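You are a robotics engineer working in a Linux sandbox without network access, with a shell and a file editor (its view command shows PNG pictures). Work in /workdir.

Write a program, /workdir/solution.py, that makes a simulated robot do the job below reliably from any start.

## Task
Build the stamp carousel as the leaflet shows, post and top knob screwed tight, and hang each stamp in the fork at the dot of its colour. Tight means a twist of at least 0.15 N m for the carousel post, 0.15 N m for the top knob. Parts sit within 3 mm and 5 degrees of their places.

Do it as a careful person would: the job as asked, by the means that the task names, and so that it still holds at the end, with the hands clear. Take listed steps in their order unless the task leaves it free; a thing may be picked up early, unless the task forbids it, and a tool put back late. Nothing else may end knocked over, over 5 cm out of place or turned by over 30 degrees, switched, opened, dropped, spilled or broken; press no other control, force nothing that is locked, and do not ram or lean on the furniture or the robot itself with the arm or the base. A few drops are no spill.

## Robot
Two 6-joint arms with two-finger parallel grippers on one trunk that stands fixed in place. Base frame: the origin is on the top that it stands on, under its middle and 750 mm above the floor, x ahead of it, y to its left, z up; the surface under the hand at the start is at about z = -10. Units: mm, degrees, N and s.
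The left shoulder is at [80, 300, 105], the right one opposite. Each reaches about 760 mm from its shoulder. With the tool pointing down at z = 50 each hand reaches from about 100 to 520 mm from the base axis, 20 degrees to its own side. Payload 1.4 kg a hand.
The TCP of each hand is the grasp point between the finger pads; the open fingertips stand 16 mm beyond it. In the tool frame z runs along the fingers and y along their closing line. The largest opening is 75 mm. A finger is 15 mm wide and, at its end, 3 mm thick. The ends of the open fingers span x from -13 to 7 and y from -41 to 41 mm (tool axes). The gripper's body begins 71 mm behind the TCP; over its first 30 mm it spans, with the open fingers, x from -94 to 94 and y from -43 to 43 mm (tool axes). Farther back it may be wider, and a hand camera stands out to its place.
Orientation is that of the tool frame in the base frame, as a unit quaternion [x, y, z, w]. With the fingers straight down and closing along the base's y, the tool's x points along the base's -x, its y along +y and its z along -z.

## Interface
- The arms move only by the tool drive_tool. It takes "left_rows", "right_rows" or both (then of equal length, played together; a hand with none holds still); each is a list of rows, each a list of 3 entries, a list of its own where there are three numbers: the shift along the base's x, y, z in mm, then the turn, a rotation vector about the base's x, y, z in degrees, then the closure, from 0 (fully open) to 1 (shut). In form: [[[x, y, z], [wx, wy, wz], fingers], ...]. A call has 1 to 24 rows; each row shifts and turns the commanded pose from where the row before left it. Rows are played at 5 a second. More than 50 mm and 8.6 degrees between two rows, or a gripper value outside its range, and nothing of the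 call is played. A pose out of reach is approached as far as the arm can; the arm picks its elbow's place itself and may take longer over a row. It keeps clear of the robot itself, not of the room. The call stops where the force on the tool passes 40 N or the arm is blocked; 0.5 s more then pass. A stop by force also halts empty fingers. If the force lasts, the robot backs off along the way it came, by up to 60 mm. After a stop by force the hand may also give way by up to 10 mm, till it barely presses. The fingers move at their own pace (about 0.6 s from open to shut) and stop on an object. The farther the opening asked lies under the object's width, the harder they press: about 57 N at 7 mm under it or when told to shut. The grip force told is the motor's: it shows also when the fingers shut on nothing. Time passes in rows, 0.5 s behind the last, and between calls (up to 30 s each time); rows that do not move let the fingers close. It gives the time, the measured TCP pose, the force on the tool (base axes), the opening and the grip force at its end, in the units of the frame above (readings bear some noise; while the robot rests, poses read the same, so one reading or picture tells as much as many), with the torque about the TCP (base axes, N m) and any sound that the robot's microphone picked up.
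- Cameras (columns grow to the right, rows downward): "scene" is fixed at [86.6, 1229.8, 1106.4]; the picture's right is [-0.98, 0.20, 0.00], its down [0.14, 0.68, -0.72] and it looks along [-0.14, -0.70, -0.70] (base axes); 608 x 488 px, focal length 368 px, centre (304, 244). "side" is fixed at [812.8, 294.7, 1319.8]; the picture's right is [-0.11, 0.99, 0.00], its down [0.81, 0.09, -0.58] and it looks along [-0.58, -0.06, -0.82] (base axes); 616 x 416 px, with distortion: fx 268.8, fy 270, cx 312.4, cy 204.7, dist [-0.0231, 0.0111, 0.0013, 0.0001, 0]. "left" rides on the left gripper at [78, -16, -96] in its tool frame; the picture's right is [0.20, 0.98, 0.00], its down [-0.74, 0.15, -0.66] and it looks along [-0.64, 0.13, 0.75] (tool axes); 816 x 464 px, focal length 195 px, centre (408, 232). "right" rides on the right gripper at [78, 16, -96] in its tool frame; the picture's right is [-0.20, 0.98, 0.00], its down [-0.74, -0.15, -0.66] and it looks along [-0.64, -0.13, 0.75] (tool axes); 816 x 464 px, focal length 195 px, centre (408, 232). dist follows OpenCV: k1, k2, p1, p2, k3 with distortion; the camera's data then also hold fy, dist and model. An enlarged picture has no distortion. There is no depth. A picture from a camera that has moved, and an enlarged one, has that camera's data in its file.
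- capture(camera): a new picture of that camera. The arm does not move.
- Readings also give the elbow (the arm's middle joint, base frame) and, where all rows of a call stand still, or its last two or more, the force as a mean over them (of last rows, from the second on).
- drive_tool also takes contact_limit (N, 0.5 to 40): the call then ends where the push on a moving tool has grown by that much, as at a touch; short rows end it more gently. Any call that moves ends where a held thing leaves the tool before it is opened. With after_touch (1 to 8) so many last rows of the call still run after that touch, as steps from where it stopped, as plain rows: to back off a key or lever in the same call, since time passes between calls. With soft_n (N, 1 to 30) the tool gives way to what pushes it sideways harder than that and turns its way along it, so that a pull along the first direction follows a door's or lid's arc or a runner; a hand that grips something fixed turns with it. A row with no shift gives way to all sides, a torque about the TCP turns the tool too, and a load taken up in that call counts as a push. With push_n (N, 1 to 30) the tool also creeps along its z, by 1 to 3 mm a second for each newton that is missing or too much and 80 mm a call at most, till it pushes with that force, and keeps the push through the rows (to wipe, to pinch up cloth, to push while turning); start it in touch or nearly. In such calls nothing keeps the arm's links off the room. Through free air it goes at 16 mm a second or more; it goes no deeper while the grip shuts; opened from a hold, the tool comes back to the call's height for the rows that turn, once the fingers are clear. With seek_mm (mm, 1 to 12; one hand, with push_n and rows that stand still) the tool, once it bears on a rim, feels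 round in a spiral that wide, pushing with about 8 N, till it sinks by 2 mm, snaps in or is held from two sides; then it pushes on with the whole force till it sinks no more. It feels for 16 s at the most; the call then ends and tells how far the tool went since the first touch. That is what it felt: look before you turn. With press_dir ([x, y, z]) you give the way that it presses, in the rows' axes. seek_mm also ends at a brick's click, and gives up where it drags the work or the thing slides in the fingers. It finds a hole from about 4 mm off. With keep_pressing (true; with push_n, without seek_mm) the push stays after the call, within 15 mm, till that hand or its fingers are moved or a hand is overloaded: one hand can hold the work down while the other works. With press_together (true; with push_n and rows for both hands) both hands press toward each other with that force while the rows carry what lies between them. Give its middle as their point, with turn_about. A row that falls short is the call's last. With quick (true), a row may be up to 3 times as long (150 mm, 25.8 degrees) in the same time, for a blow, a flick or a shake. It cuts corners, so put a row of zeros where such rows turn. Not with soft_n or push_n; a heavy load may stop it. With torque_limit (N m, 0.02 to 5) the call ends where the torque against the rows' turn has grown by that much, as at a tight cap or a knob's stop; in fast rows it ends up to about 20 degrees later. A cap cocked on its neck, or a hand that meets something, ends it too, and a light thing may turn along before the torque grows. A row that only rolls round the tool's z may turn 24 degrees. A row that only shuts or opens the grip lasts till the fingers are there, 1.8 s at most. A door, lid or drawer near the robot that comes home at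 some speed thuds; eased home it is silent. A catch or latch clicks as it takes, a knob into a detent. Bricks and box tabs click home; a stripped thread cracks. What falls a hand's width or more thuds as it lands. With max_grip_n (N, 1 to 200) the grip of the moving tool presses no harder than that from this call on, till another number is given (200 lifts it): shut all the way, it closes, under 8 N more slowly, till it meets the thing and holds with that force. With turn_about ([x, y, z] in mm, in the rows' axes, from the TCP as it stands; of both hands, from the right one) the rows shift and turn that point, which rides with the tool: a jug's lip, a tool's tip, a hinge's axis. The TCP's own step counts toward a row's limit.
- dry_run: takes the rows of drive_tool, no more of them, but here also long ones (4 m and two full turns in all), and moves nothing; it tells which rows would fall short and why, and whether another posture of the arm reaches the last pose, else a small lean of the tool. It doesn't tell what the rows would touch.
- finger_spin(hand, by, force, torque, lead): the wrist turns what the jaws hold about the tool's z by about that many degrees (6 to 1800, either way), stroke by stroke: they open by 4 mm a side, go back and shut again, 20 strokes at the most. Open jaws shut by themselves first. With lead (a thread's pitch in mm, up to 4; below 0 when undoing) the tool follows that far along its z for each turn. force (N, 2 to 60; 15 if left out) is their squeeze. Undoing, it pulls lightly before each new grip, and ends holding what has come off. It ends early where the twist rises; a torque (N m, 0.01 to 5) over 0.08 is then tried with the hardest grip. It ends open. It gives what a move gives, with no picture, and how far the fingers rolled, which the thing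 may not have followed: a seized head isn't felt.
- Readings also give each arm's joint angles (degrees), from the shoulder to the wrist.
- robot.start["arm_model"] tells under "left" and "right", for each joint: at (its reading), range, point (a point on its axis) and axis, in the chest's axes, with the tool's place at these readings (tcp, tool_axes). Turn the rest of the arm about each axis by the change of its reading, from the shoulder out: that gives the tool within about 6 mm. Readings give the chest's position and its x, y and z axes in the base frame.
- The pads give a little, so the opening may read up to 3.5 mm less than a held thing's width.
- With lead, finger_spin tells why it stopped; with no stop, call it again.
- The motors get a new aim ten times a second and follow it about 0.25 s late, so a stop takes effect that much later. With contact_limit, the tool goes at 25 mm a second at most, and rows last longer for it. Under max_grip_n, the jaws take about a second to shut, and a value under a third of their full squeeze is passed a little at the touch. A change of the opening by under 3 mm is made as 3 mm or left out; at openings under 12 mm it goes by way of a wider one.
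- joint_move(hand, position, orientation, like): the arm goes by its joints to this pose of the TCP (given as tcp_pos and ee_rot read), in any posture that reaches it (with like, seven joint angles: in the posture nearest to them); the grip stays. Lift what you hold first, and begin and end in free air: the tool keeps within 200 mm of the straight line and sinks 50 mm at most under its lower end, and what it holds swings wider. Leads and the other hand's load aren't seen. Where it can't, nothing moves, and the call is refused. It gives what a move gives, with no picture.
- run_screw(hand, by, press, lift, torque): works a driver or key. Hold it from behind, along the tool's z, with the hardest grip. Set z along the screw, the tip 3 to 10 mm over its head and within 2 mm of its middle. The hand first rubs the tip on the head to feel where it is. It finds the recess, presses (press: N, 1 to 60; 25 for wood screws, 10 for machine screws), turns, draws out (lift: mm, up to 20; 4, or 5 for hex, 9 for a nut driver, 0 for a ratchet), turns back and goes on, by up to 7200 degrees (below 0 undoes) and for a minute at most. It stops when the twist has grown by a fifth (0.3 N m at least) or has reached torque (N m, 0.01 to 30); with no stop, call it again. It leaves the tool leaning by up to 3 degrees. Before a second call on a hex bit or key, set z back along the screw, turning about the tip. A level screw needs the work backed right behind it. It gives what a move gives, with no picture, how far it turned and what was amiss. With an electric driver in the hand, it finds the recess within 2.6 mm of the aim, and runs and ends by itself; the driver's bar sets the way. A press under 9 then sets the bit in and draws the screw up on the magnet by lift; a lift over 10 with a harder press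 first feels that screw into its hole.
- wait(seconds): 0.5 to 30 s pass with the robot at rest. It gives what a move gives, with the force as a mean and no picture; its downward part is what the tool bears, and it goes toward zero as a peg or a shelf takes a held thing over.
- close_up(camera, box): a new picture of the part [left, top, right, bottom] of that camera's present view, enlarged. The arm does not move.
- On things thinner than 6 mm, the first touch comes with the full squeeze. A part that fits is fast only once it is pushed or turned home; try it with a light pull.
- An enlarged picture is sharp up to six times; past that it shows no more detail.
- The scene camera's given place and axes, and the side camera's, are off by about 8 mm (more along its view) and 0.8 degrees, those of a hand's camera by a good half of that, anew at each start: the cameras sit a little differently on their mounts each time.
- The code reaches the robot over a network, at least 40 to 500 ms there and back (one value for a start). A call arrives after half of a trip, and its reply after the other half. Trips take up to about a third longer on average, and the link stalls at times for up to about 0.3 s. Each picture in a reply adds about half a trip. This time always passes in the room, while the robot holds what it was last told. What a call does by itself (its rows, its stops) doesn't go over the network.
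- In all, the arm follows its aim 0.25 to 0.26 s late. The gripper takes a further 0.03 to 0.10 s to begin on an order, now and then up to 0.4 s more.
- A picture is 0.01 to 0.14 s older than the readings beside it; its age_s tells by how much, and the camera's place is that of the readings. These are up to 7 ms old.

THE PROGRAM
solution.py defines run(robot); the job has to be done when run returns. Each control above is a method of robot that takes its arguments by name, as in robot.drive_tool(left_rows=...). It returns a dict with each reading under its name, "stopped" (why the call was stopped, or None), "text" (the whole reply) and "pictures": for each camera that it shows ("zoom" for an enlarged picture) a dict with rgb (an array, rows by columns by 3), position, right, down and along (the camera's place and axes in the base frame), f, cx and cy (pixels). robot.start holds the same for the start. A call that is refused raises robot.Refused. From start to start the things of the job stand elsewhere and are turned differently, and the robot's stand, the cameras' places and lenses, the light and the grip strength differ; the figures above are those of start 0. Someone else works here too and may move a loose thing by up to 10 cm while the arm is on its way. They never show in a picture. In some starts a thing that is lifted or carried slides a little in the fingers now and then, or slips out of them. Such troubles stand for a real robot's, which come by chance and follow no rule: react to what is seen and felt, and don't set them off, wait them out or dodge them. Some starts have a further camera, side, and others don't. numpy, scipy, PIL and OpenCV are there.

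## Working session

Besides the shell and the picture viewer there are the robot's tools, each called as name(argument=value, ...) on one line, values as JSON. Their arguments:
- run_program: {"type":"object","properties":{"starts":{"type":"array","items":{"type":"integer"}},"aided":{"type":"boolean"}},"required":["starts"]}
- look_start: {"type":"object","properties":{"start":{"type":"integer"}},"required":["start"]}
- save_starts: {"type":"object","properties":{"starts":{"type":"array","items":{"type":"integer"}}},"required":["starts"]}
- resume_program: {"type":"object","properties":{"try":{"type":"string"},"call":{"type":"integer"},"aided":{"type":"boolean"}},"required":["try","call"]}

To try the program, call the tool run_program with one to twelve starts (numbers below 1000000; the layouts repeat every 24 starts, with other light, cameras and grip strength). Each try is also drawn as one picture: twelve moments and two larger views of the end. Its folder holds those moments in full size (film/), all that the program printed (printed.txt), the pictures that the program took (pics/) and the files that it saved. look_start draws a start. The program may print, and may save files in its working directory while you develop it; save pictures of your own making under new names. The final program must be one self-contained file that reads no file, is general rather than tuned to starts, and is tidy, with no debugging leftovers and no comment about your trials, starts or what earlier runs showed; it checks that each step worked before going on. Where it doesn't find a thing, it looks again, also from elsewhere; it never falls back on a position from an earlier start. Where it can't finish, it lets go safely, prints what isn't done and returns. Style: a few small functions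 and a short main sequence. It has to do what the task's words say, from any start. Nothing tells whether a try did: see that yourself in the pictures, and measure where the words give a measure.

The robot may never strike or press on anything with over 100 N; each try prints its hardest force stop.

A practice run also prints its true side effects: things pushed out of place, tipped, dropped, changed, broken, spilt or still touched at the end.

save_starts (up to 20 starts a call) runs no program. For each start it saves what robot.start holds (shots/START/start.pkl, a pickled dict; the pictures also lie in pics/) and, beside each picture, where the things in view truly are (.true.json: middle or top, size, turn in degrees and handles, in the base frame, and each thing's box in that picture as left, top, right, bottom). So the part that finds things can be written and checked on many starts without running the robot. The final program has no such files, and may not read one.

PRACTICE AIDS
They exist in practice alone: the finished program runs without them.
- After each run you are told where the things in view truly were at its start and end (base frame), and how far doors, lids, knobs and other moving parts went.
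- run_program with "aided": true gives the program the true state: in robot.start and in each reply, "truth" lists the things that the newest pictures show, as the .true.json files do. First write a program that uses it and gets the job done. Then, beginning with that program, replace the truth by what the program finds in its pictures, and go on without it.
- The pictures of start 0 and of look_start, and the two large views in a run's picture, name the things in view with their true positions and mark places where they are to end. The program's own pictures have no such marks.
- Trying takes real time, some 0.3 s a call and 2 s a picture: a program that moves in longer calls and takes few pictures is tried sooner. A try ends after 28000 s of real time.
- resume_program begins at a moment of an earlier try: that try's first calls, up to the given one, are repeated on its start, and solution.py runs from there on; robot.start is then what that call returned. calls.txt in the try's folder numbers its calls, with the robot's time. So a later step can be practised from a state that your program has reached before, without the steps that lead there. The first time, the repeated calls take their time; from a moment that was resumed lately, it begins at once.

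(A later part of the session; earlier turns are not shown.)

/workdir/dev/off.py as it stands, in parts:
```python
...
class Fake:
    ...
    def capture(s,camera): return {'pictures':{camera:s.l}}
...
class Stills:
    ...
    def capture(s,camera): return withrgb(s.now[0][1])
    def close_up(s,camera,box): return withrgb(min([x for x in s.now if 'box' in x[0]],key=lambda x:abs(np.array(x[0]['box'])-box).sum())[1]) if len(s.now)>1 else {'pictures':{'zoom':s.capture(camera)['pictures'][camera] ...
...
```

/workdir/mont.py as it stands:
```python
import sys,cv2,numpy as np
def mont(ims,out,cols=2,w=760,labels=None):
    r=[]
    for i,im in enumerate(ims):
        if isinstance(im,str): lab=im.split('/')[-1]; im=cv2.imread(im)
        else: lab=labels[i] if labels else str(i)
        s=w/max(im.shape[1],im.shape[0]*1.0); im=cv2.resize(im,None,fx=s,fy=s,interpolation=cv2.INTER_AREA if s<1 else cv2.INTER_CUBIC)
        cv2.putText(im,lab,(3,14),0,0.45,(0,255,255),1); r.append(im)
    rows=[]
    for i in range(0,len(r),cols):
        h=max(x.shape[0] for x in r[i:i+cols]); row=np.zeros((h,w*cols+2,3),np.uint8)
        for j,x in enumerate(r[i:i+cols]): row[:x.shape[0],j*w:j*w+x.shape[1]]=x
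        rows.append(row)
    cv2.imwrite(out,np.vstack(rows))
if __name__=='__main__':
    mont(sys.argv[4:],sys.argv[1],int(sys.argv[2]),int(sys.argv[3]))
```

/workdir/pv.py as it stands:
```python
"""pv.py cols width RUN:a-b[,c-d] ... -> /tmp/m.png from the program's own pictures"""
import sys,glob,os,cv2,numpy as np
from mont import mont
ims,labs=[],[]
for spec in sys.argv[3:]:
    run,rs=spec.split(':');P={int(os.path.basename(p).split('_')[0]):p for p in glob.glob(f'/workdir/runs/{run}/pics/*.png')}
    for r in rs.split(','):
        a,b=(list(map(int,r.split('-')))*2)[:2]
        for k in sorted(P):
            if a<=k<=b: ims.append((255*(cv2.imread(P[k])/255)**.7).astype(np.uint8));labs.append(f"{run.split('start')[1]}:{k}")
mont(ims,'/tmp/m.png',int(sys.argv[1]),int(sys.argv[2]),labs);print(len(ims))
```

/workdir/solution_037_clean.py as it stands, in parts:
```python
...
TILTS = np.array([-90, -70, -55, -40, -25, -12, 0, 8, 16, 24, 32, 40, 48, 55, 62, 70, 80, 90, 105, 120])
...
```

View /tmp/m.png

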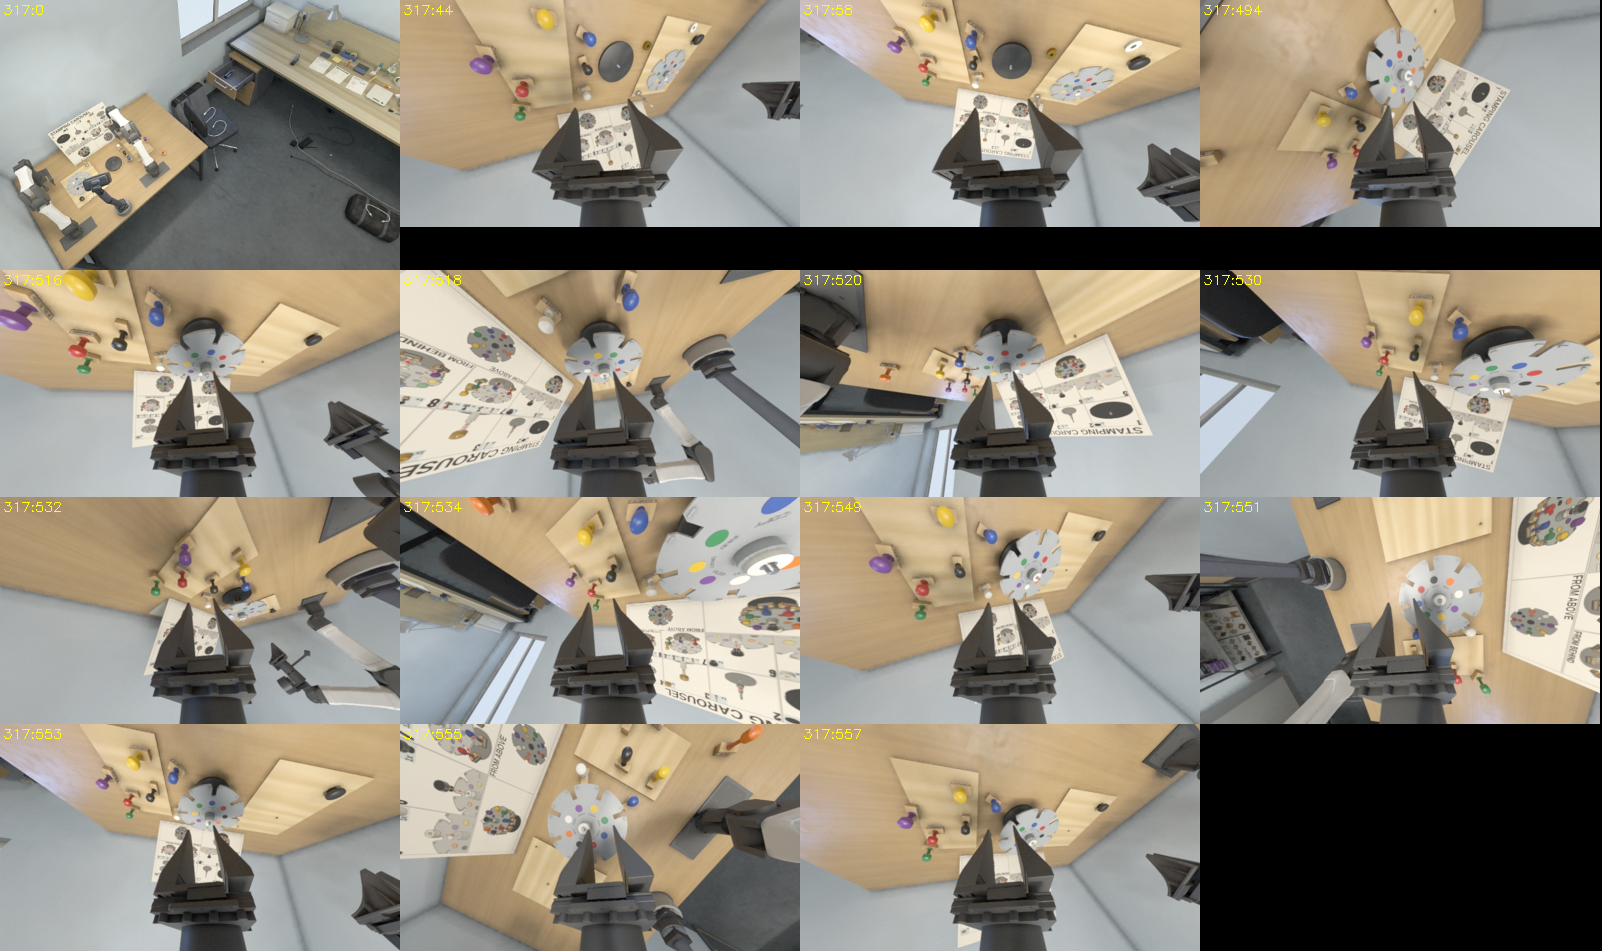

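```bash
cd /workdir && python3 pv.py 4 400 038_start317:509-513,523-527,560-603
```

```text
16
```

View /tmp/m.png

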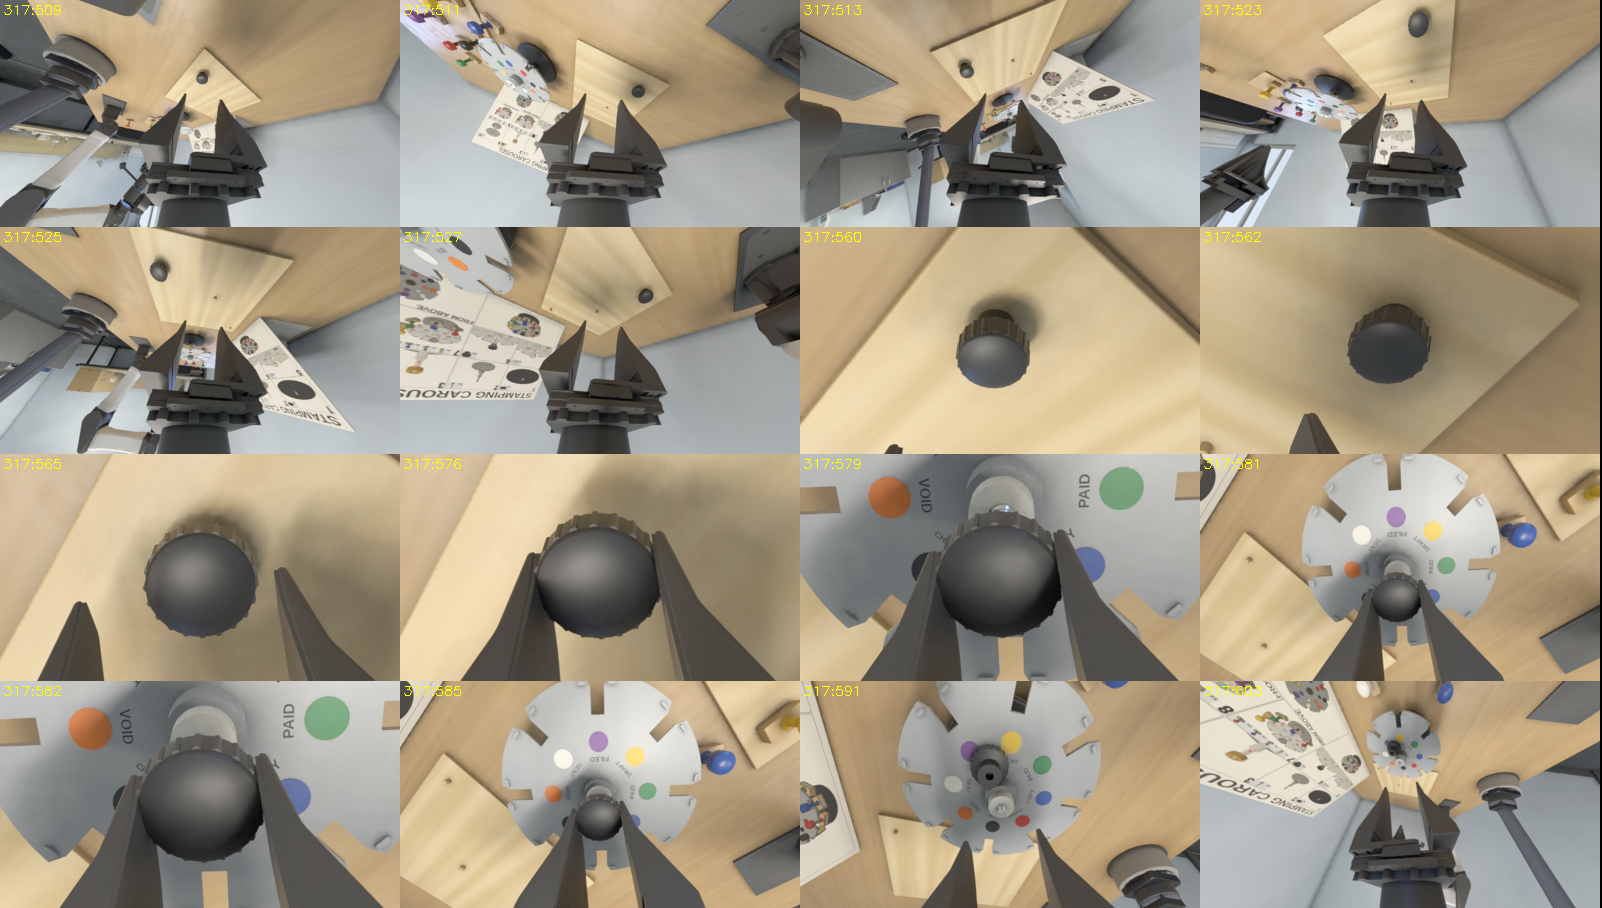

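```bash
cd /workdir && cat src/55_find.py src/25_parts.py
```

```text
# ---------------------------------------------------------------- finding the small parts

WOOD = 143, 116, 80
CERTAIN = 1.15


def votes(colours, rgb):
    """The share of the views that show a colour, for each place."""
    shown = ~colours.mask[..., 0]
    return sum(likeness(seen, rgb) * sure for seen, sure in zip(colours.data, shown)) / (shown.sum(0) + 1)


def patches(cell, part, places, own, plain):
    """The places of a grid where a part's colour makes a small patch, best on plain ground; the clearest first."""
    ring = abs(norm(grid(*2 * [np.arange(-5, 6)])) - 5).reshape(11, 11, 1) < .6
    own_round, plain_round = (ndimage.convolve(share, ring / ring.sum()) for share in (own, plain))
    strength = (ndimage.gaussian_filter(own, (1, 1, 0)) - own_round) * (plain_round + .25)
    places, strength = places[strength > .06], strength[strength > .06]
    strength *= np.all([body.room(places) > 2 for body in cell.bodies()], 0)
    strength *= (cell.desk.beside(places) < -10) & (norm((places - cell.foot.middle)[:, :2]) > 18)
    if part.lost_at is not None:
        strength *= np.exp(-norm(places - part.lost_at) / 200)
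    while strength.any():
        place = places[strength.argmax()]
        strength[norm(places - place) < 30] = 0
        if list(resting_poses(cell, part, place)):
            yield place


def resting_poses(cell, part, place):
    """For each way that a part may rest with its colour at a place, the poses that it may be swung to."""
    column = np.linspace(place * (1, 1, 0), place, 50)
    ground = column[np.any([body.room(column) <= 0 for body in cell.bodies()], 0)][-1]
    level = ground[2] <= BOARD + 2 and min(abs(board.beside(place)) for board in cell.boards) > 2.2 * part.radius
    for rest in part.rests:
        rest = laid(part, rest, np.eye(4))
        core, propped = apply(rest, part.core), 0 < lean(rest) < 45
        if core[:, 2].min() - 16 < place[2] - ground[2] < core[:, 2].max() + 20 and not (propped and level):
            swings = np.arange(0, 360 if lean(rest) else 180 if isinstance(part, Stamp) else 1, min(12, 600 / part.height))
            yield turned(EZ, swings, ground) @ pose(-core.mean(0) * (1, 1, 0)) @ rest


def likeliest(part, views, poses):
    """The few of the poses that look best in the views, each shifted to where it does."""
    found = [(search(part, views, [T], 12 + part.height / 4, 3, disagree=2), part.T) for T in poses]
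    return [T for _, T in sorted(found, key=itemgetter(0))[-3:]]


def try_pose(part, views, guess, others):
    """Fits a part in each view by itself, from a guess. Gives a score, up to about 2, and the poses.

    Where poses look alike, standing goes before lying, and lying before leaning."""
    scores, poses, tilt = [], [], 4 if lean(guess) > 1 else .7
    for view in views:
        share = track(part, view, [([guess], 11)], (3, 3, 3, tilt, tilt, 8), others)
        scores.append(share + search(part, [view], [part.T], 0, 1, others) - tilt / 40)
        poses.append(part.T)
    return np.mean(scores) - .1 * (1 < lean(guess) < 45), poses[np.argmax(scores)], poses


def label_vote(view, stamp, T):
    """Above zero where a view puts the label on the -y side of a stamp at T, below zero on the other.

    A side that shows neither lettered paper nor plain wood is hidden by something, and tells nothing."""
    stamp.T = T
    facing = unit(apply(inv(T), view.eye) - 10 * EZ)[1]
    strip = apply(T, grid(np.arange(-13, 13, .5), [10.2 * np.sign(facing)], (8, 10, 12)))
    colours = sample(view.image, view.project(strip[view.shows(strip, [stamp])]))
    if len(colours) < 60:
        return 0
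    shade = np.log(colours.mean(1) + 12)
    steps = abs(shade[6:] - shade[:-6])
    paper = np.percentile(steps, 70) > .08 and np.mean(abs(warmth(colours) - .06) < .14) > .5
    wood = np.percentile(steps, 90) < .07 and np.mean(abs(warmth(colours) - .28) < .11) > .8 and abs(facing) > .25
    return facing * (wood - 2 * paper)


def examine(cell, part, place):
    """Looks at a place from several sides. Gives how well the part fits what rests there, and in which pose."""
    ghost, views, others = copy.copy(part), [], cell.loose() + cell.stack(Wheel, Stamp)
    ways, best = list(resting_poses(cell, part, place)), (0, None)
    for arm in islice(viewpoints(cell, place), 6 if isinstance(part, Stamp) else 4):
        views = views[-1:] + [View(arm, place, 50 + 1.3 * part.height)]
        if len(views) < 2:
            continue
        guesses = [T for poses in ways for T in likeliest(ghost, views, poses)]
        score, T, poses = max((try_pose(ghost, views, T, others) for T in guesses), key=itemgetter(0))
        side = sum(map(label_vote, views, 2 * [ghost], poses)) if isinstance(part, Stamp) else 1
        search(ghost, views, [T @ turned(EZ, 180 * (side < 0))], 10, 2, others, np.arange(-8, 9, 2))
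        best = max(best, (score if abs(side) > .2 else min(score, CERTAIN), ghost.T), key=itemgetter(0))
        if not .75 < best[0] <= CERTAIN:
            break
    return best


def find_parts(cell, views):
    """Looks for the small parts whose places are not known; the tall ones first, whose ends look like others."""
    spans = [np.arange(low, high, 5) for low, high in cell.desk.bounds.T[:2].clip(-650, 650)]
    places = apply(cell.desk.T, grid(*spans, (12, 20, 56, 90))).reshape(*map(len, spans), -1, 3)
    places = places if cell.wheel.mounted else places[:, :, :-1]
    colours = colours_at(views, places, cell.stack(Wheel))
    plain = votes(colours, WOOD)
    plain[..., 3:] = .5
    for part in sorted(cell.missing(), key=lambda part: -part.height):
        best = (.95 if np.ptp(part.rgb) > 40 else 1.04), None
        for place in islice(patches(cell, part, places, votes(colours, part.rgb), plain), 6):
            best = max(best, examine(cell, part, place), key=itemgetter(0))
            if best[0] > CERTAIN:
                break
        part.T = best[1]


def survey(cell):
    """Calibrates the arms that are needed, and finds everything on the desk."""
    views = look_round(cell, cell.arms[0])
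    cell.foot.mounted = True
    find_desk(cell, views)
    find_furnishings(cell, views)
    if min(board.T[1, 3] for board in cell.boards) < -150:
        views += look_round(cell, cell.arms[1])
    with suppress(Trouble):
        find_parts(cell, views)
        search_desk(cell)


def search_desk(cell):
    """Looks for missing parts round where they were lost, the carousel and the boards, and from the lookouts."""
    if cell.missing():
        places = [part.lost_at for part in cell.missing() if part.lost_at is not None]
        places += [body.T[:3, 3] for body in [cell.foot] + cell.boards]
        views = [View(arm) for place in places for arm in islice(viewpoints(cell, place), 3)]
        find_parts(cell, views + [view for arm in cell.arms if arm.ready for view in tour(cell, arm, LOOKOUTS[::2])])


# ---------------------------------------------------------------- shapes

# The dots, anticlockwise round the wheel, as they look where its grey is 130.
COLOURS = {"red": (140, 43, 39), "blue": (40, 57, 116), "green": (42, 92, 54), "yellow": (175, 137, 34),
           "purple": (88, 51, 107), "white": (185, 180, 166), "orange": (170, 81, 35), "black": (40, 38, 37)}
BOARD = 8
PROPPED = pose(turn=20 * heading(np.arange(42, 139, 24)))


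class Body:
    """A solid with a pose T. Subclasses give its bounds, edges and distance."""
    T, rgb, leeway, give = None, None, 1, 0

    def hides(self, points, eye):
        start = apply(inv(self.T), points)
        ray = apply(inv(self.T), eye) - start + 1e-9
        walls = (self.bounds[:, None] - start) / ray
        near, far = walls.min(0).max(1).clip(0), walls.max(0).min(1).clip(max=1)
        crossing = far > near
        depths = np.linspace(near[crossing], far[crossing], 40)
        crossing[crossing] = self.holds(start[crossing] + depths[..., None] * ray[crossing]).any(0)
        return crossing

    def holds(self, points):
        return self.distance(points) < -.15

    def room(self, places):
        return self.distance(apply(inv(self.T), places))


class Box(Body):
    def __init__(self, low, high, T=None):
        self.bounds, self.T = np.array([low, high], float), T

    def distance(self, points):
        beyond = np.maximum(self.bounds[0] - points, points - self.bounds[1])
        return norm(beyond.clip(0)) + beyond.max(-1).clip(max=0)

    def edges(self, eye, step):
        corners = grid(*self.bounds.T)
        return [segments(corners[[i, i | bit]], step) for i in range(8) for bit in (1, 2, 4) if not i & bit]


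class Board(Box):
    """A flat top, which the fingertips may come nearer to than to other things."""
    leeway = 4

    def __init__(self, width, length, T=None):
        super().__init__((-width / 2, -length / 2, -900), (width / 2, length / 2, 0), T)

    def edges(self, eye, step):
        return [segments(grid(*self.bounds.T)[[1, 3, 7, 5, 1]], step)]

    def beside(self, places):
        """How far places lie outside its outline; below zero within it."""
        return self.room(places - 400 * EZ)


class Leaflet(Box):
    """A card on a light stand, which a finger may brush. Its z points out of the print."""
    give = 6

    def __init__(self, T):
        super().__init__((-210, 0, -400), (210, 297, 0), T)

    edges = Board.edges


class Balls(Body):
    def __init__(self, centres, radii):
        self.centres, self.radii, self.T = centres, radii, np.eye(4)
        self.bounds = np.array([centres.min(0) - radii.max(), centres.max(0) + radii.max()])

    def distance(self, points):
        return np.min([norm(points - centre) - r for centre, r in zip(self.centres, self.radii)], 0)


class Group(Body):
    """Parts that move as one with the first of them."""

    def __init__(self, parts):
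        self.first, self.bounds = parts[0], parts[0].bounds
        self.places = {part: inv(self.T) @ part.T for part in parts}

    @property
    def T(self):
        return self.first.T

    @T.setter
    def T(self, T):
        for part, place in self.places.items():
            part.T = T @ place

    def hides(self, points, eye):
        return np.any([part.hides(points, eye) for part in self.places], 0)

    def edges(self, eye, step):
        return [(apply(place, points), along @ place[:3, :3].T) for part, place in self.places.items()
                for points, along in part.edges(apply(inv(place), eye), step)]


class Part(Body):
    """A turned part: a profile of (radius, height), where it is pinched, and the tilts it may rest at."""

    def __init__(self, name, profile, bore=0, pinch=0, newtons=.2, rgb=None, rests=()):
        self.name, self.profile, self.bore, self.pinch = name, np.array(profile, float), bore, pinch
        self.rgb, self.rests = rgb, turned(EX, [0, *rests])
        self.radius, self.height = self.profile.max(0)
        self.width = 2 * np.interp(pinch, *self.profile.T[::-1])
        self.bounds = np.array([[-self.radius, -self.radius, 0], [self.radius, self.radius, self.height]])
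        self.bands = [(a, b) for a, b in zip(self.profile, self.profile[1:]) if b[1] - a[1] > 3]
        self.newtons, self.in_hand, self.lost_at, self.mounted, self.done = newtons, None, None, False, False

    @property
    def middle(self):
        return apply(self.T, self.height / 2 * EZ)

    def lose(self):
        if self.T is not None:
            self.T, self.lost_at, self.mounted, self.done = None, self.middle * (1, 1, 0), False, False

    @cached_property
    def outline(self):
        return np.unique(joined(Part.edges(self, 99 * EX, 20) + self.edges(99 * EX, 20))[0], axis=0)

    @cached_property
    def core(self):
        """Points that show the part's colour from any side."""
        heights = np.linspace(self.profile[0, 1], self.height, 12)[1:-1]
        radii = .7 * np.interp(heights, *self.profile.T[::-1])
        return np.vstack([z * EZ + r * heading(np.arange(0, 360, 600 / r)) for z, r in zip(heights, radii)])

    def distance(self, points):
        out, up = norm(points[..., :2]), points[..., 2]
        beyond = [(out - max(a[0], b[0]), np.maximum(a[1] - up, up - b[1])) for a, b in self.bands]
        return np.min([np.hypot(r.clip(0), z.clip(0)) + np.maximum(r, z).clip(max=0) for r, z in beyond], 0)

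    def holds(self, points):
        out, up = norm(points[..., :2]), points[..., 2]
        wall = np.minimum(*(np.interp(up + d, *self.profile.T[::-1], 0, 0) for d in (-.15, .15)))
        return (out < wall - .15) & (out >= 1.04 * self.bore)

    def edges(self, eye, step):
        rims = [p for p in self.profile if p[0]] + [(self.bore, z) for z in (0, self.height) if self.bore]
        found = [circle(z * EZ, r, step) for r, z in rims]
        for (r0, z0), (r1, z1) in self.bands:
            facing = (r0 + (r1 - r0) * (eye[2] - z0) / (z1 - z0)) / (norm(eye[:2]) + 1e-9)
            if r1 and abs(facing) < 1:
                for side in heading(bearing(eye) + np.degrees(np.arccos(facing)) * np.array([-1, 1])):
                    found.append(segments([r0 * side + z0 * EZ, r1 * side + z1 * EZ], step))
        return found


class Stamp(Part):
    CHIN, block = 45.5, Box((-20, -10, 3), (20, 10, 17.2))

    def __init__(self, colour):
        handle = [(7.35, 17.2), (4.5, 22), (4.5, self.CHIN), (11.5, self.CHIN), (11.5, 57.6), (0, 60)]
        super().__init__(colour + " stamp", handle, pinch=56, rgb=COLOURS[colour], rests=(78, 88, 97))
        self.colour, self.radius, self.rests = colour, 23, np.vstack([self.rests, turned(EY, [102]), PROPPED])
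        self.bounds[:, 0], self.head = (-20, 20), Part(self.name, handle[3:], rgb=self.rgb)

    def distance(self, points):
        return np.minimum(super().distance(points), self.block.distance(points))

    def holds(self, points):
        return super().holds(points) | self.block.holds(points)

    def edges(self, eye, step):
        return super().edges(eye, step) + self.block.edges(eye, step)


class Wheel(Part):
    """Fork k points along 45 k degrees; COLOURS lists the dots in that order."""
    PLATE, DOT_RING, SLOT_END, SLOT_HALF = 4, 43, 62.8, 5.28

    def __init__(self):
        super().__init__("wheel", [(89.3, 0), (89.3, 4), (13.95, 4), (13.95, 18.85)], bore=4.2, pinch=13, newtons=2.3)

    def holds(self, points):
        across = heading((bearing(points) + 22.5) % 45 - 22.5) * norm(points[..., :2])[..., None]
        return super().holds(points) & ((across[..., 0] < self.SLOT_END) | (abs(across[..., 1]) > self.SLOT_HALF))

    def edges(self, eye, step):
        found = [circle(self.height * EZ, r, step) for r in (self.bore, self.width / 2)]
        rim = self.radius * heading(np.linspace(6, 39, 5))
        slot = np.array([(self.SLOT_END, self.SLOT_HALF, 0), (82.5, self.SLOT_HALF, 0)])
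        points, along = joined([circle(self.DOT_RING * EX, 7.9, step), segments(rim - self.PLATE * EZ, step),
                                segments(np.vstack([slot[::-1] * (1, -1, 1), slot, rim]), step)])
        return found + [(apply(T, points + self.PLATE * EZ), apply(T, along)) for T in turned(EZ, 45 * np.arange(8))]


def make_parts():
    post = [(13.1, 0), (13.1, 14), (8, 17), (8, 52), (4, 52), (4, 91.9), (2.9, 91.9), (2.9, 100.5), (2, 101.3)]
    knob = [(8.9, 0), (8.9, 12), (15.3, 12), (15, 22.2), (0, 25)]
    parts = [Part("foot", [(60, .3), (60, 12), (3, 16), (3, 26.9), (2.1, 27.8)]),
             Part("post", post, pinch=38, newtons=1.3, rgb=(92, 90, 85), rests=(91, 97)),
             Part("collar", [(12, 0), (12, 11)], bore=4.3, pinch=7.5, rgb=(95, 74, 27), rests=(32, 90)),
             Wheel(),
             Part("spacer", [(11, 0), (11, 9.4)], bore=4.3, pinch=7, rgb=(180, 174, 163), rests=(32, 90)),
             Part("knob", knob, pinch=17, rgb=(45, 44, 44), rests=(25, 62, 90, 170)),
             *map(Stamp, COLOURS)]
    return {part.name: part for part in parts}
```

```bash
cd /workdir && ls runs/038_start317/pics | grep zoom.png | awk -F_ '$1>=604' | sort -n | sed 's/_zoom.png//' | tr '\n' ' '; python3 pv.py 5 330 038_start317:605,665-677,741-753,815-837
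```

```text
605 607 608 610 611 613 614 665 667 679 681 682 684 685 687 688 741 743 755 757 758 760 761 763 764 815 817 839 841 842 844 845 847 848 899 901 912 914 915 917 918 920 921 972 974 985 987 988 990 991 993 994 1045 1047 1059 1061 1062 1064 1065 1067 1068 1119 1121 1140 1142 1143 1145 1146 1148 1149 1202 1204 10
```

View /tmp/m.png

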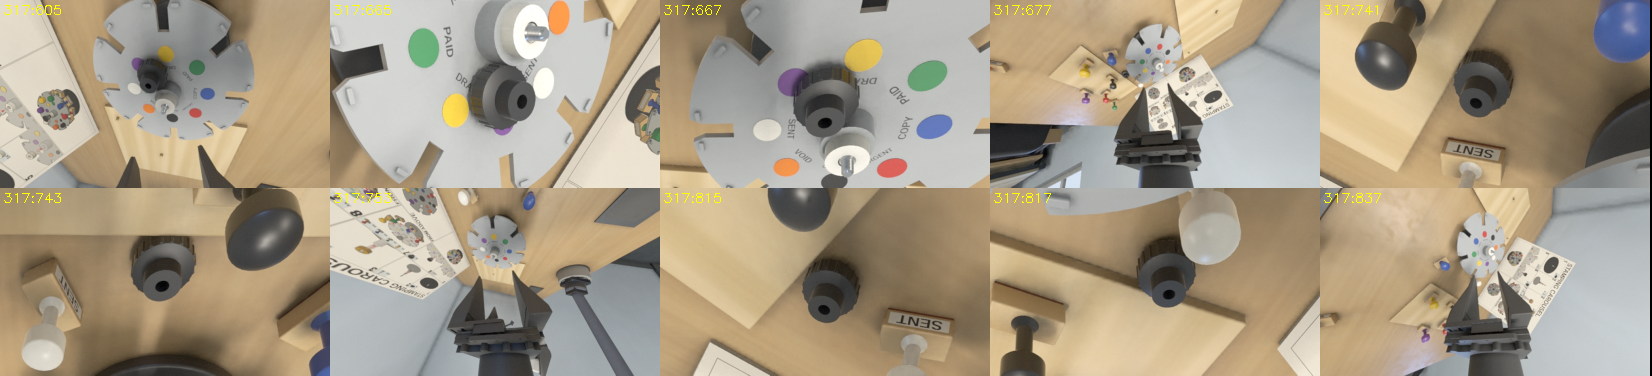

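```bash
cd /workdir && cat > /tmp/map.py <<'E'
import sys,glob,os
run=sys.argv[1]
P=sorted({int(os.path.basename(p).split('_')[0]) for p in glob.glob(f'runs/{run}/pics/*.png')})[1:]
C=[l.split() for l in open(f'runs/{run}/calls.txt')]
K=[c for c in C if c[-1] in('capture','close_up')]
print(len(P),len(K),len(C))
m={c[0]:p for c,p in zip(K,P)}
a,b=map(int,sys.argv[2:4]);on=False
for c in C:
    if m.get(c[0],-1)>=a: on=True
    if m.get(c[0],-1)>b: break
    if on: print(' '.join(c),m.get(c[0],''),end=' | ')
E
cp /tmp/map.py dev/map.py; python3 dev/map.py 038_start317 483 496; echo; python3 dev/map.py 038_start317 560 605; echo; head -3 runs/038_start317/calls.txt; cat dev/rec.py dev/aid.py dev/full.py
```

```text
437 437 1145
431 1091.7 s close_up 483 | 432 1091.9 s close_up 484 | 433 1094.8 s drive_tool  | 434 1098.2 s drive_tool  | 435 1098.3 s close_up 487 | 436 1100.4 s drive_tool  | 437 1105.9 s drive_tool  | 438 1111.3 s drive_tool  | 439 1116.7 s drive_tool  | 440 1120.2 s drive_tool  | 441 1123.0 s drive_tool  | 442 1123.2 s capture 494 | 443 1125.0 s drive_tool  | 444 1125.1 s close_up 496 | 445 1126.9 s drive_tool  | 
437 437 1145
506 1244.9 s close_up 560 | 507 1248.2 s drive_tool  | 508 1248.3 s close_up 562 | 509 1252.2 s drive_tool  | 510 1256.2 s drive_tool  | 511 1256.3 s close_up 565 | 512 1258.5 s drive_tool  | 513 1264.0 s drive_tool  | 514 1266.4 s drive_tool  | 515 1271.8 s drive_tool  | 516 1277.3 s drive_tool  | 517 1282.7 s drive_tool  | 518 1288.2 s drive_tool  | 519 1290.7 s drive_tool  | 520 1292.9 s drive_tool  | 521 1293.0 s close_up 576 | 522 1298.6 s drive_tool  | 523 1301.6 s drive_tool  | 524 1301.8 s close_up 579 | 525 1307.2 s drive_tool  | 526 1307.3 s close_up 581 | 527 1307.6 s close_up 582 | 528 1309.7 s drive_tool  | 529 1315.1 s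 drive_tool  | 530 1315.2 s close_up 585 | 531 1320.7 s drive_tool  | 532 1326.1 s drive_tool  | 533 1327.5 s drive_tool  | 534 1329.7 s drive_tool  | 535 1332.4 s drive_tool  | 536 1332.5 s close_up 591 | 537 1338.0 s drive_tool  | 538 1340.0 s drive_tool  | 539 1345.4 s drive_tool  | 540 1349.2 s drive_tool  | 541 1350.8 s drive_tool  | 542 1352.9 s drive_tool  | 543 1354.7 s drive_tool  | 544 1355.9 s wait  | 545 1356.7 s joint_move  | 546 1359.0 s drive_tool  | 547 1359.1 s capture 603 | 548 1361.0 s drive_tool  | 549 1361.2 s close_up 605 | 550 1363.8 s drive_tool  | 
1 1.1 s wait
2 2.1 s joint_move
3 4.3 s drive_tool


# ================================================================ practice harness
import pickle as _pk, time as _time, traceback as _tb, os as _os
np.set_printoptions(precision=2, suppress=True, linewidth=250)
cv2.setNumThreads(1)
def wrap(angle): return (angle + 180) % 360 - 180
def log(*a):
    with open('log.txt', 'a') as f: print(f'[{_R.n} {_R.clock:.0f}s cpu{_time.process_time():.0f}]', *a, file=f)
class Rec:
    def __init__(s, robot):
        s.robot, s.start, s.Refused, s.n, s.clock, s.truth = robot, robot.start, robot.Refused, 0, robot.start['clock'], {}
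        s.keep('start', {}, s.start)
    def keep(s, name, kw, r):
        s.clock = r.get('clock', s.clock); s.last = r
        for t in r.get('truth') or []:
            if 'centre' in t and t['centre'][2] > -50: s.truth[t['name']] = t
        slim = dict(r); slim['pictures'] = {k: {a: b for a, b in p.items() if a != 'rgb'} for k, p in (r.get('pictures') or {}).items()}
        with open('rec.pkl', 'ab') as f: _pk.dump((s.n, name, kw, slim), f)
        extra = [l for l in r['text'].split('\n') if l and not l.startswith(('left_', 'right_', 'chest', 'head pan', 'clock', 'left joints allow', 'right joints allow'))]
        if extra and name not in ('capture', 'close_up', 'start'): log('TEXT', name, ' | '.join(extra)[:400])
    def __getattr__(s, name):
        def call(**kw):
            s.n += 1
            r = getattr(s.robot, name)(**kw); s.keep(name, kw, r); return r
        return call
def harness(main):
    def run(robot):
        global _R
        _R = Rec(robot)
        try: main(_R)
        except Exception: log(_tb.format_exc()); print(_tb.format_exc()[-300:])
        log('END')
    return run
def draw(v, bodies=(), others=()):
    im = (255 * (v.image[:, :, ::-1] / 255) ** .75).astype(np.uint8).copy()
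    im[cv2.morphologyEx(v.free, cv2.MORPH_GRADIENT, np.ones((2, 2), np.uint8)) > 0] = (255, 0, 255)
    for b in bodies:
        for u in v.project(v.edges(b, [*bodies, *others])[0]): cv2.circle(im, tuple((u * 16).astype(int)), 14, (0, 255, 0), -1, cv2.LINE_AA, 4)
    return im

NAMES = {'foot': 'carousel foot', 'post': 'carousel post', 'collar': 'brass collar', 'wheel': 'stamp wheel', 'spacer': 'nylon spacer', 'knob': 'top knob'}
def true_of(name):
    return _R.truth.get(NAMES.get(name)) or next((t for n, t in _R.truth.items() if n.endswith('stamp') and name.endswith('stamp') and n.split()[0] == name.split()[0]), None)
def tr(*names):
    return ' '.join(f"{n}:{t['centre']} y{t['yaw']} t{t['tilt']}" for n in names if (t := true_of(n)))
def true_pose(n):
    t = true_of(n); return _S['G'] @ turned(EZ, t['yaw'] - 90 * (n == 'wheel'), (*t['centre'][:2], t['foot_top_z'][0]))
_S = dict(G=None, k=0, quiet=0, tried=[], votes=[])
def gauge(cell):
    f, w = true_of('foot'), true_of('wheel')
    if f and w and _S['G'] is None:
        a = wrap(bearing(cell.wheel.T[:3, 3] - cell.foot.T[:3, 3]) - bearing(np.subtract(w['centre'], f['centre'])))
        _S['G'] = turned(EZ, a, cell.foot.T[:3, 3]) @ pose(-np.array([*f['centre'][:2], f['foot_top_z'][0]]))
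def around(name):
    def deco(g):
        f = globals()[name]; globals()[name] = lambda *a, **k: g(f, *a, **k)
    return deco
def _by(n=2): return [x.name for x in _tb.extract_stack() if x.name[0] not in '_<'][-n:]
def _err(b, T=None):
    b = getattr(b, 'first', b); T = b.T if T is None else T
    t = _S['G'] is not None and hasattr(b, 'name') and true_of(b.name)
    return f"err {(apply(T, b.height / 2 * EZ) - apply(_S['G'], t['centre'])).round()} y{wrap(bearing(T[:3, 0]) - bearing(true_pose(b.name)[:3, 0])) * (type(b) != Part):.0f} t{t['tilt']}" if t else ''
def _note(what, share, before, body, views, others=()):
    before = body.T if before is None else before
    _S['k'] += 1; k = _S['k']; ps = list(getattr(body, 'places', [body])); n = getattr(ps[0], 'name', 'box'); _os.makedirs('fits', exist_ok=True)
    log(f'#{k}', what, n, f'{share:.2f}', 'at', body.T[:3, 3].round(1), f'lean {lean(body.T):.1f}', 'moved', twist_between(before, body.T).round(1), _err(body))
    for i, v in enumerate(views[-2:]): cv2.imwrite(f'fits/{k:03d}{"ab"[i]}_{n.split()[0]}_{share:.2f}.jpg', draw(v, [body], others))
    with open('fits.pkl', 'ab') as f: _pk.dump((k, [(getattr(b, 'name', 'box'), b.T) for b in ps], [(v.n, v.T, v.tool, v.gap) for v in views], share, [(b.name, b.T) for b in others if hasattr(b, 'name')], what, before, [v.arm.balance for v in views]), f)
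@around('fit')
def _f(f, body, views, spread, others=(), *a, **k):
    before = body.T; r = f(body, views, spread, others, *a, **k)
    if not _S['quiet']: _note(_by(1)[0], r[0], before, body, views, others)
    return r
@around('track')
def _f(f, body, view, stages, spread, others=(), *a, **k):
    before = body.T; _S['quiet'] += 1
    try: r = f(body, view, stages, spread, others, *a, **k)
    finally: _S['quiet'] -= 1
    if not _S['quiet']: _note(_by(1)[0], r, before, body, [view], others)
    return r
@around('try_pose')
def _f(f, part, views, guess, others):
    _S['quiet'] += 1
    try: r = f(part, views, guess, others)
    finally: _S['quiet'] -= 1
    _S['tried'].append((_R.n, r, views)); return r
@around('label_vote')
def _f(f, *a):
    r = f(*a); _S['votes'].append(round(float(r), 2)); return r
@around('examine')
def _f(f, cell, part, place):
    _S['tried'], _S['votes'] = [], []; r = f(cell, part, place); T = r[1] if r[0] > .95 else None; t = _S['G'] is not None and true_of(part.name)
    log('examine', part.name, place.round(), 'off', t and norm((place - apply(_S['G'], t['centre']))[:2]).round(), 'FOUND ' + _err(part, T) + f' lean {lean(T):.0f}' if T is not None else 'no', 'votes', _S['votes'])
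    for n in sorted({x[0] for x in _S['tried']}):
        L = sorted([x for x in _S['tried'] if x[0] == n], key=lambda x: -x[1][0]); ghost = copy.copy(part)
        log('  tried', ' '.join(f'{x[1][0]:.2f}/{lean(x[1][1]):.0f}' for x in L[:7]))
        for v, ghost.T in zip(L[0][2], L[0][1][2]): _note('examine', L[0][1][0], ghost.T, ghost, [v])
    return r
@around('look_round')
def _f(f, cell, arm):
    r = f(cell, arm); gauge(cell); _S['cell'] = cell; log('calib', arm.name, arm.calibration.round(2).tolist()); return r
def _state(cell, what):
    robots = [a.robot for a in cell.arms]
    for a in cell.arms: a.robot = None
    def plain(o):
        if isinstance(o, (Body, Arm, Cell)): return ('obj', type(o).__name__, id(o), {k: plain(v) for k, v in vars(o).items()})
        if isinstance(o, list): return [plain(x) for x in o]
        if isinstance(o, dict): return {k: plain(v) for k, v in o.items()}
        return o
    with open('states.pkl', 'ab') as f: _pk.dump((_R.n, what, plain(cell), _S['G']), f)
    for a, r in zip(cell.arms, robots): a.robot = r
def revive(s, robot, made=None):
    made = {} if made is None else made
    if isinstance(s, tuple) and len(s) == 4 and isinstance(s[0], str) and s[0] == 'obj':
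        if s[2] not in made:
            o = made[s[2]] = object.__new__(globals()[s[1]]); vars(o).update(revive(s[3], robot, made))
            if s[1] == 'Arm': o.robot = robot
        return made[s[2]]
    if isinstance(s, list): return [revive(x, robot, made) for x in s]
    if isinstance(s, dict): return {k: revive(v, robot, made) for k, v in s.items()}
    return s
@around('find_parts')
def _f(f, cell, views):
    _state(cell, ('find_parts', [(v.n, v.T, v.tool, v.gap, v.arm.balance) for v in views])); log('find_parts', len(views), [n for n, p in cell.parts.items() if p.T is None]); return f(cell, views)
@around('cheapest')
def _f(f, cell, *o):
    r = f(cell, *o); log('grasp', _by(1)[0], r[1].name, r[2], r[3], f'cost {min(c.min() for c, _ in o):.0f}'); return r
@around('check_seat')
def _f(f, cell, arm, part):
    r = f(cell, arm, part); log('seat', part.name, part.mounted, r, f"score {_S['last']:.2f}"); return r
@around('search')
def _f(f, *a, **k):
    r = _S['last'] = f(*a, **k); return r
for _n in ('install', 'recover'):
    @around(_n)
    def _f(f, cell, part, _n=_n):
        _state(cell, (_n, part.name)); log('BEGIN', _n, part.name); r = f(cell, part); log('DONE', _n, tr(part.name)); return r
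_vi = View.__init__
def _vinit(s, *a, **k): _vi(s, *a, **k); s.n = _R.n
View.__init__ = _vinit
_ro = Arm.rock
def _rock(s, goal): _ro(s, goal); log('rock', _by(1)[0], s.tool[:3, 3].round(1), twist_between(goal, s.tool).round(1), np.round(_R.last[s.name + '_wrist_force']), s.gap)
Arm.rock = _rock
def _trouble(s, *a): Exception.__init__(s, *a); log('TROUBLE', *a, _by(7))
Trouble.__init__ = _trouble
_dr = Arm.drive
def _drive(s, aims, *a, **k):
    m0, a0 = s.motors, s.aim; r = _dr(s, aims, *a, **k)
    with open('drives.pkl', 'ab') as f: _pk.dump(dict(n=_R.n, arm=s.name, m0=m0, a0=a0, m=s.motors, a=s.aim, k=len(aims), load=s.load and s.load.name, by=_by(4), tool=s.tool, gap=s.gap, F=_R.last[s.name + '_wrist_force'], T=_R.last[s.name + '_wrist_torque']), f)
    return r
Arm.drive = _drive
run = harness(run)
```

```bash
cd /workdir
cat > solution.py <<'E'
import numpy as np
def show(r):
    for t in r.get('truth') or []:
        if t['name'] in ('top knob', 'carousel post', 'nylon spacer'): print('  ', t['name'], t['centre'], t['tilt'], t['foot_top_z'])
def run(robot):
    s = robot.start
    for h in ('left', 'right'): print(h, s[h + '_tcp_pos'], s[h + '_ee_rot'], s[h + '_wrist_force'], s[h + '_finger_gap'], s[h + '_joint angles'])
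    h = 'right' if s['right_finger_force'] > 5 else 'left'
    show(robot.close_up(camera=h, box=[330, 130, 490, 260]))
    show(robot.capture(camera='side'))
    show(robot.capture(camera='left' if h == 'right' else 'right'))
E
```

```text
(no output)
```

resume_program(try="038_start317", call=532, aided=true)

```text
start 317: the program ran to its end; ended at 1327 s after 3 calls; force stops 0; side effects: car knob is still touched; picture: runs/039_start317/film.png
truly, at the start (base frame, mm): carousel foot middle [332.0, -119.0, 10.0], turned -91.0 degrees; red urgent stamp middle [377.0, -373.0, 34.0], turned -87.0 degrees; blue copy stamp middle [272.0, -225.0, 26.0], turned -114.0 degrees; green paid stamp middle [449.0, -401.0, 34.0], turned 67.0 degrees; yellow draft stamp middle [254.0, -302.0, 34.0], turned -87.0 degrees; purple filed stamp middle [325.0, -409.0, 34.0], turned 174.0 degrees; white sent stamp middle [412.0, -222.0, 26.0], turned -66.0 degrees; orange void stamp middle [149.0, -443.0, 26.0], turned -152.0 degrees; black checked stamp middle [333.0, -225.0, 26.0], turned 22.0 degrees; stamp wheel middle [360.0, 138.0, 14.0], turned -87.0 degrees; nylon spacer middle [212.0, 122.0, 9.0], turned -30.0 degrees; carousel post middle [451.0, 34.0, 55.0], turned -87.0 degrees; top knob middle [236.0, 177.0, 17.0], turned 74.0 degrees; stamp board middle [345.0, -336.0, 0.0], turned -87.0 degrees; carousel parts board middle [335.0, 119.0, 6.0], turned -87.0 degrees; carousel leaflet middle [612.0, -105.0, 129.0], turned -89.0 degrees
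truly, at the end (base frame, mm): carousel foot middle [332.0, -119.0, 10.0], turned -91.0 degrees; red urgent stamp middle [377.0, -373.0, 34.0], turned -87.0 degrees; blue copy stamp middle [272.0, -225.0, 26.0], turned -114.0 degrees; green paid stamp middle [449.0, -401.0, 34.0], turned 67.0 degrees; yellow draft stamp middle [254.0, -302.0, 34.0], turned -87.0 degrees; purple filed stamp middle [325.0, -409.0, 34.0], turned 174.0 degrees; white sent stamp middle [412.0, -222.0, 26.0], turned -66.0 degrees; orange void stamp middle [149.0, -443.0, 26.0], turned -152.0 degrees; black checked stamp middle [339.0, -293.0, 34.0], turned -1.0 degrees; stamp wheel middle [333.0, -120.0, 85.0], turned -128.0 degrees; nylon spacer middle [333.0, -119.0, 99.0], turned -65.0 degrees; top knob middle [335.0, -121.0, 126.0], turned -90.0 degrees; stamp board middle [345.0, -336.0, 0.0], turned -87.0 degrees; carousel parts board middle [334.0, 119.0, 6.0], turned -87.0 degrees; carousel leaflet middle [612.0, -105.0, 129.0], turned -89.0 degrees; red stapler middle [260.0, -220.0, -280.0], turned 93.0 degrees
truly, parts that move: desktop drawer slides from 0 (shut) to 200 (open) mm: 200 at the start, 200 to 200 on the way, 200 at the end
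left [302.2, 299.5, 189.6] [0.008, 0.972, -0.001, 0.234] [-3.2, -1.0, -5.4] 46.8 [0.1, -19.9, 0.0, 107.5, 65.4, 89.7, -0.9]
right [334.7, -114.1, 147.1] [0.957, -0.244, 0.155, 0.033] [-1.4, -1.2, 0.3] 28.8 [50.1, 4.4, 0.0, 100.0, 71.1, 107.7, -102.1]
   nylon spacer [333.0, -119.0, 99.0] 0 [94.0, 104.0]
   carousel post [332.0, -119.0, 63.0] 0 [12.0, 114.0]
   top knob [335.0, -121.0, 126.0] 3 [113.0, 140.0]
   nylon spacer [333.0, -119.0, 99.0] 0 [94.0, 104.0]
   carousel post [332.0, -119.0, 63.0] 0 [12.0, 114.0]
   top knob [335.0, -121.0, 126.0] 3 [113.0, 140.0]
   nylon spacer [333.0, -119.0, 99.0] 0 [94.0, 104.0]
   carousel post [332.0, -119.0, 63.0] 0 [12.0, 114.0]
   top knob [335.0, -121.0, 126.0] 3 [113.0, 140.0]
```

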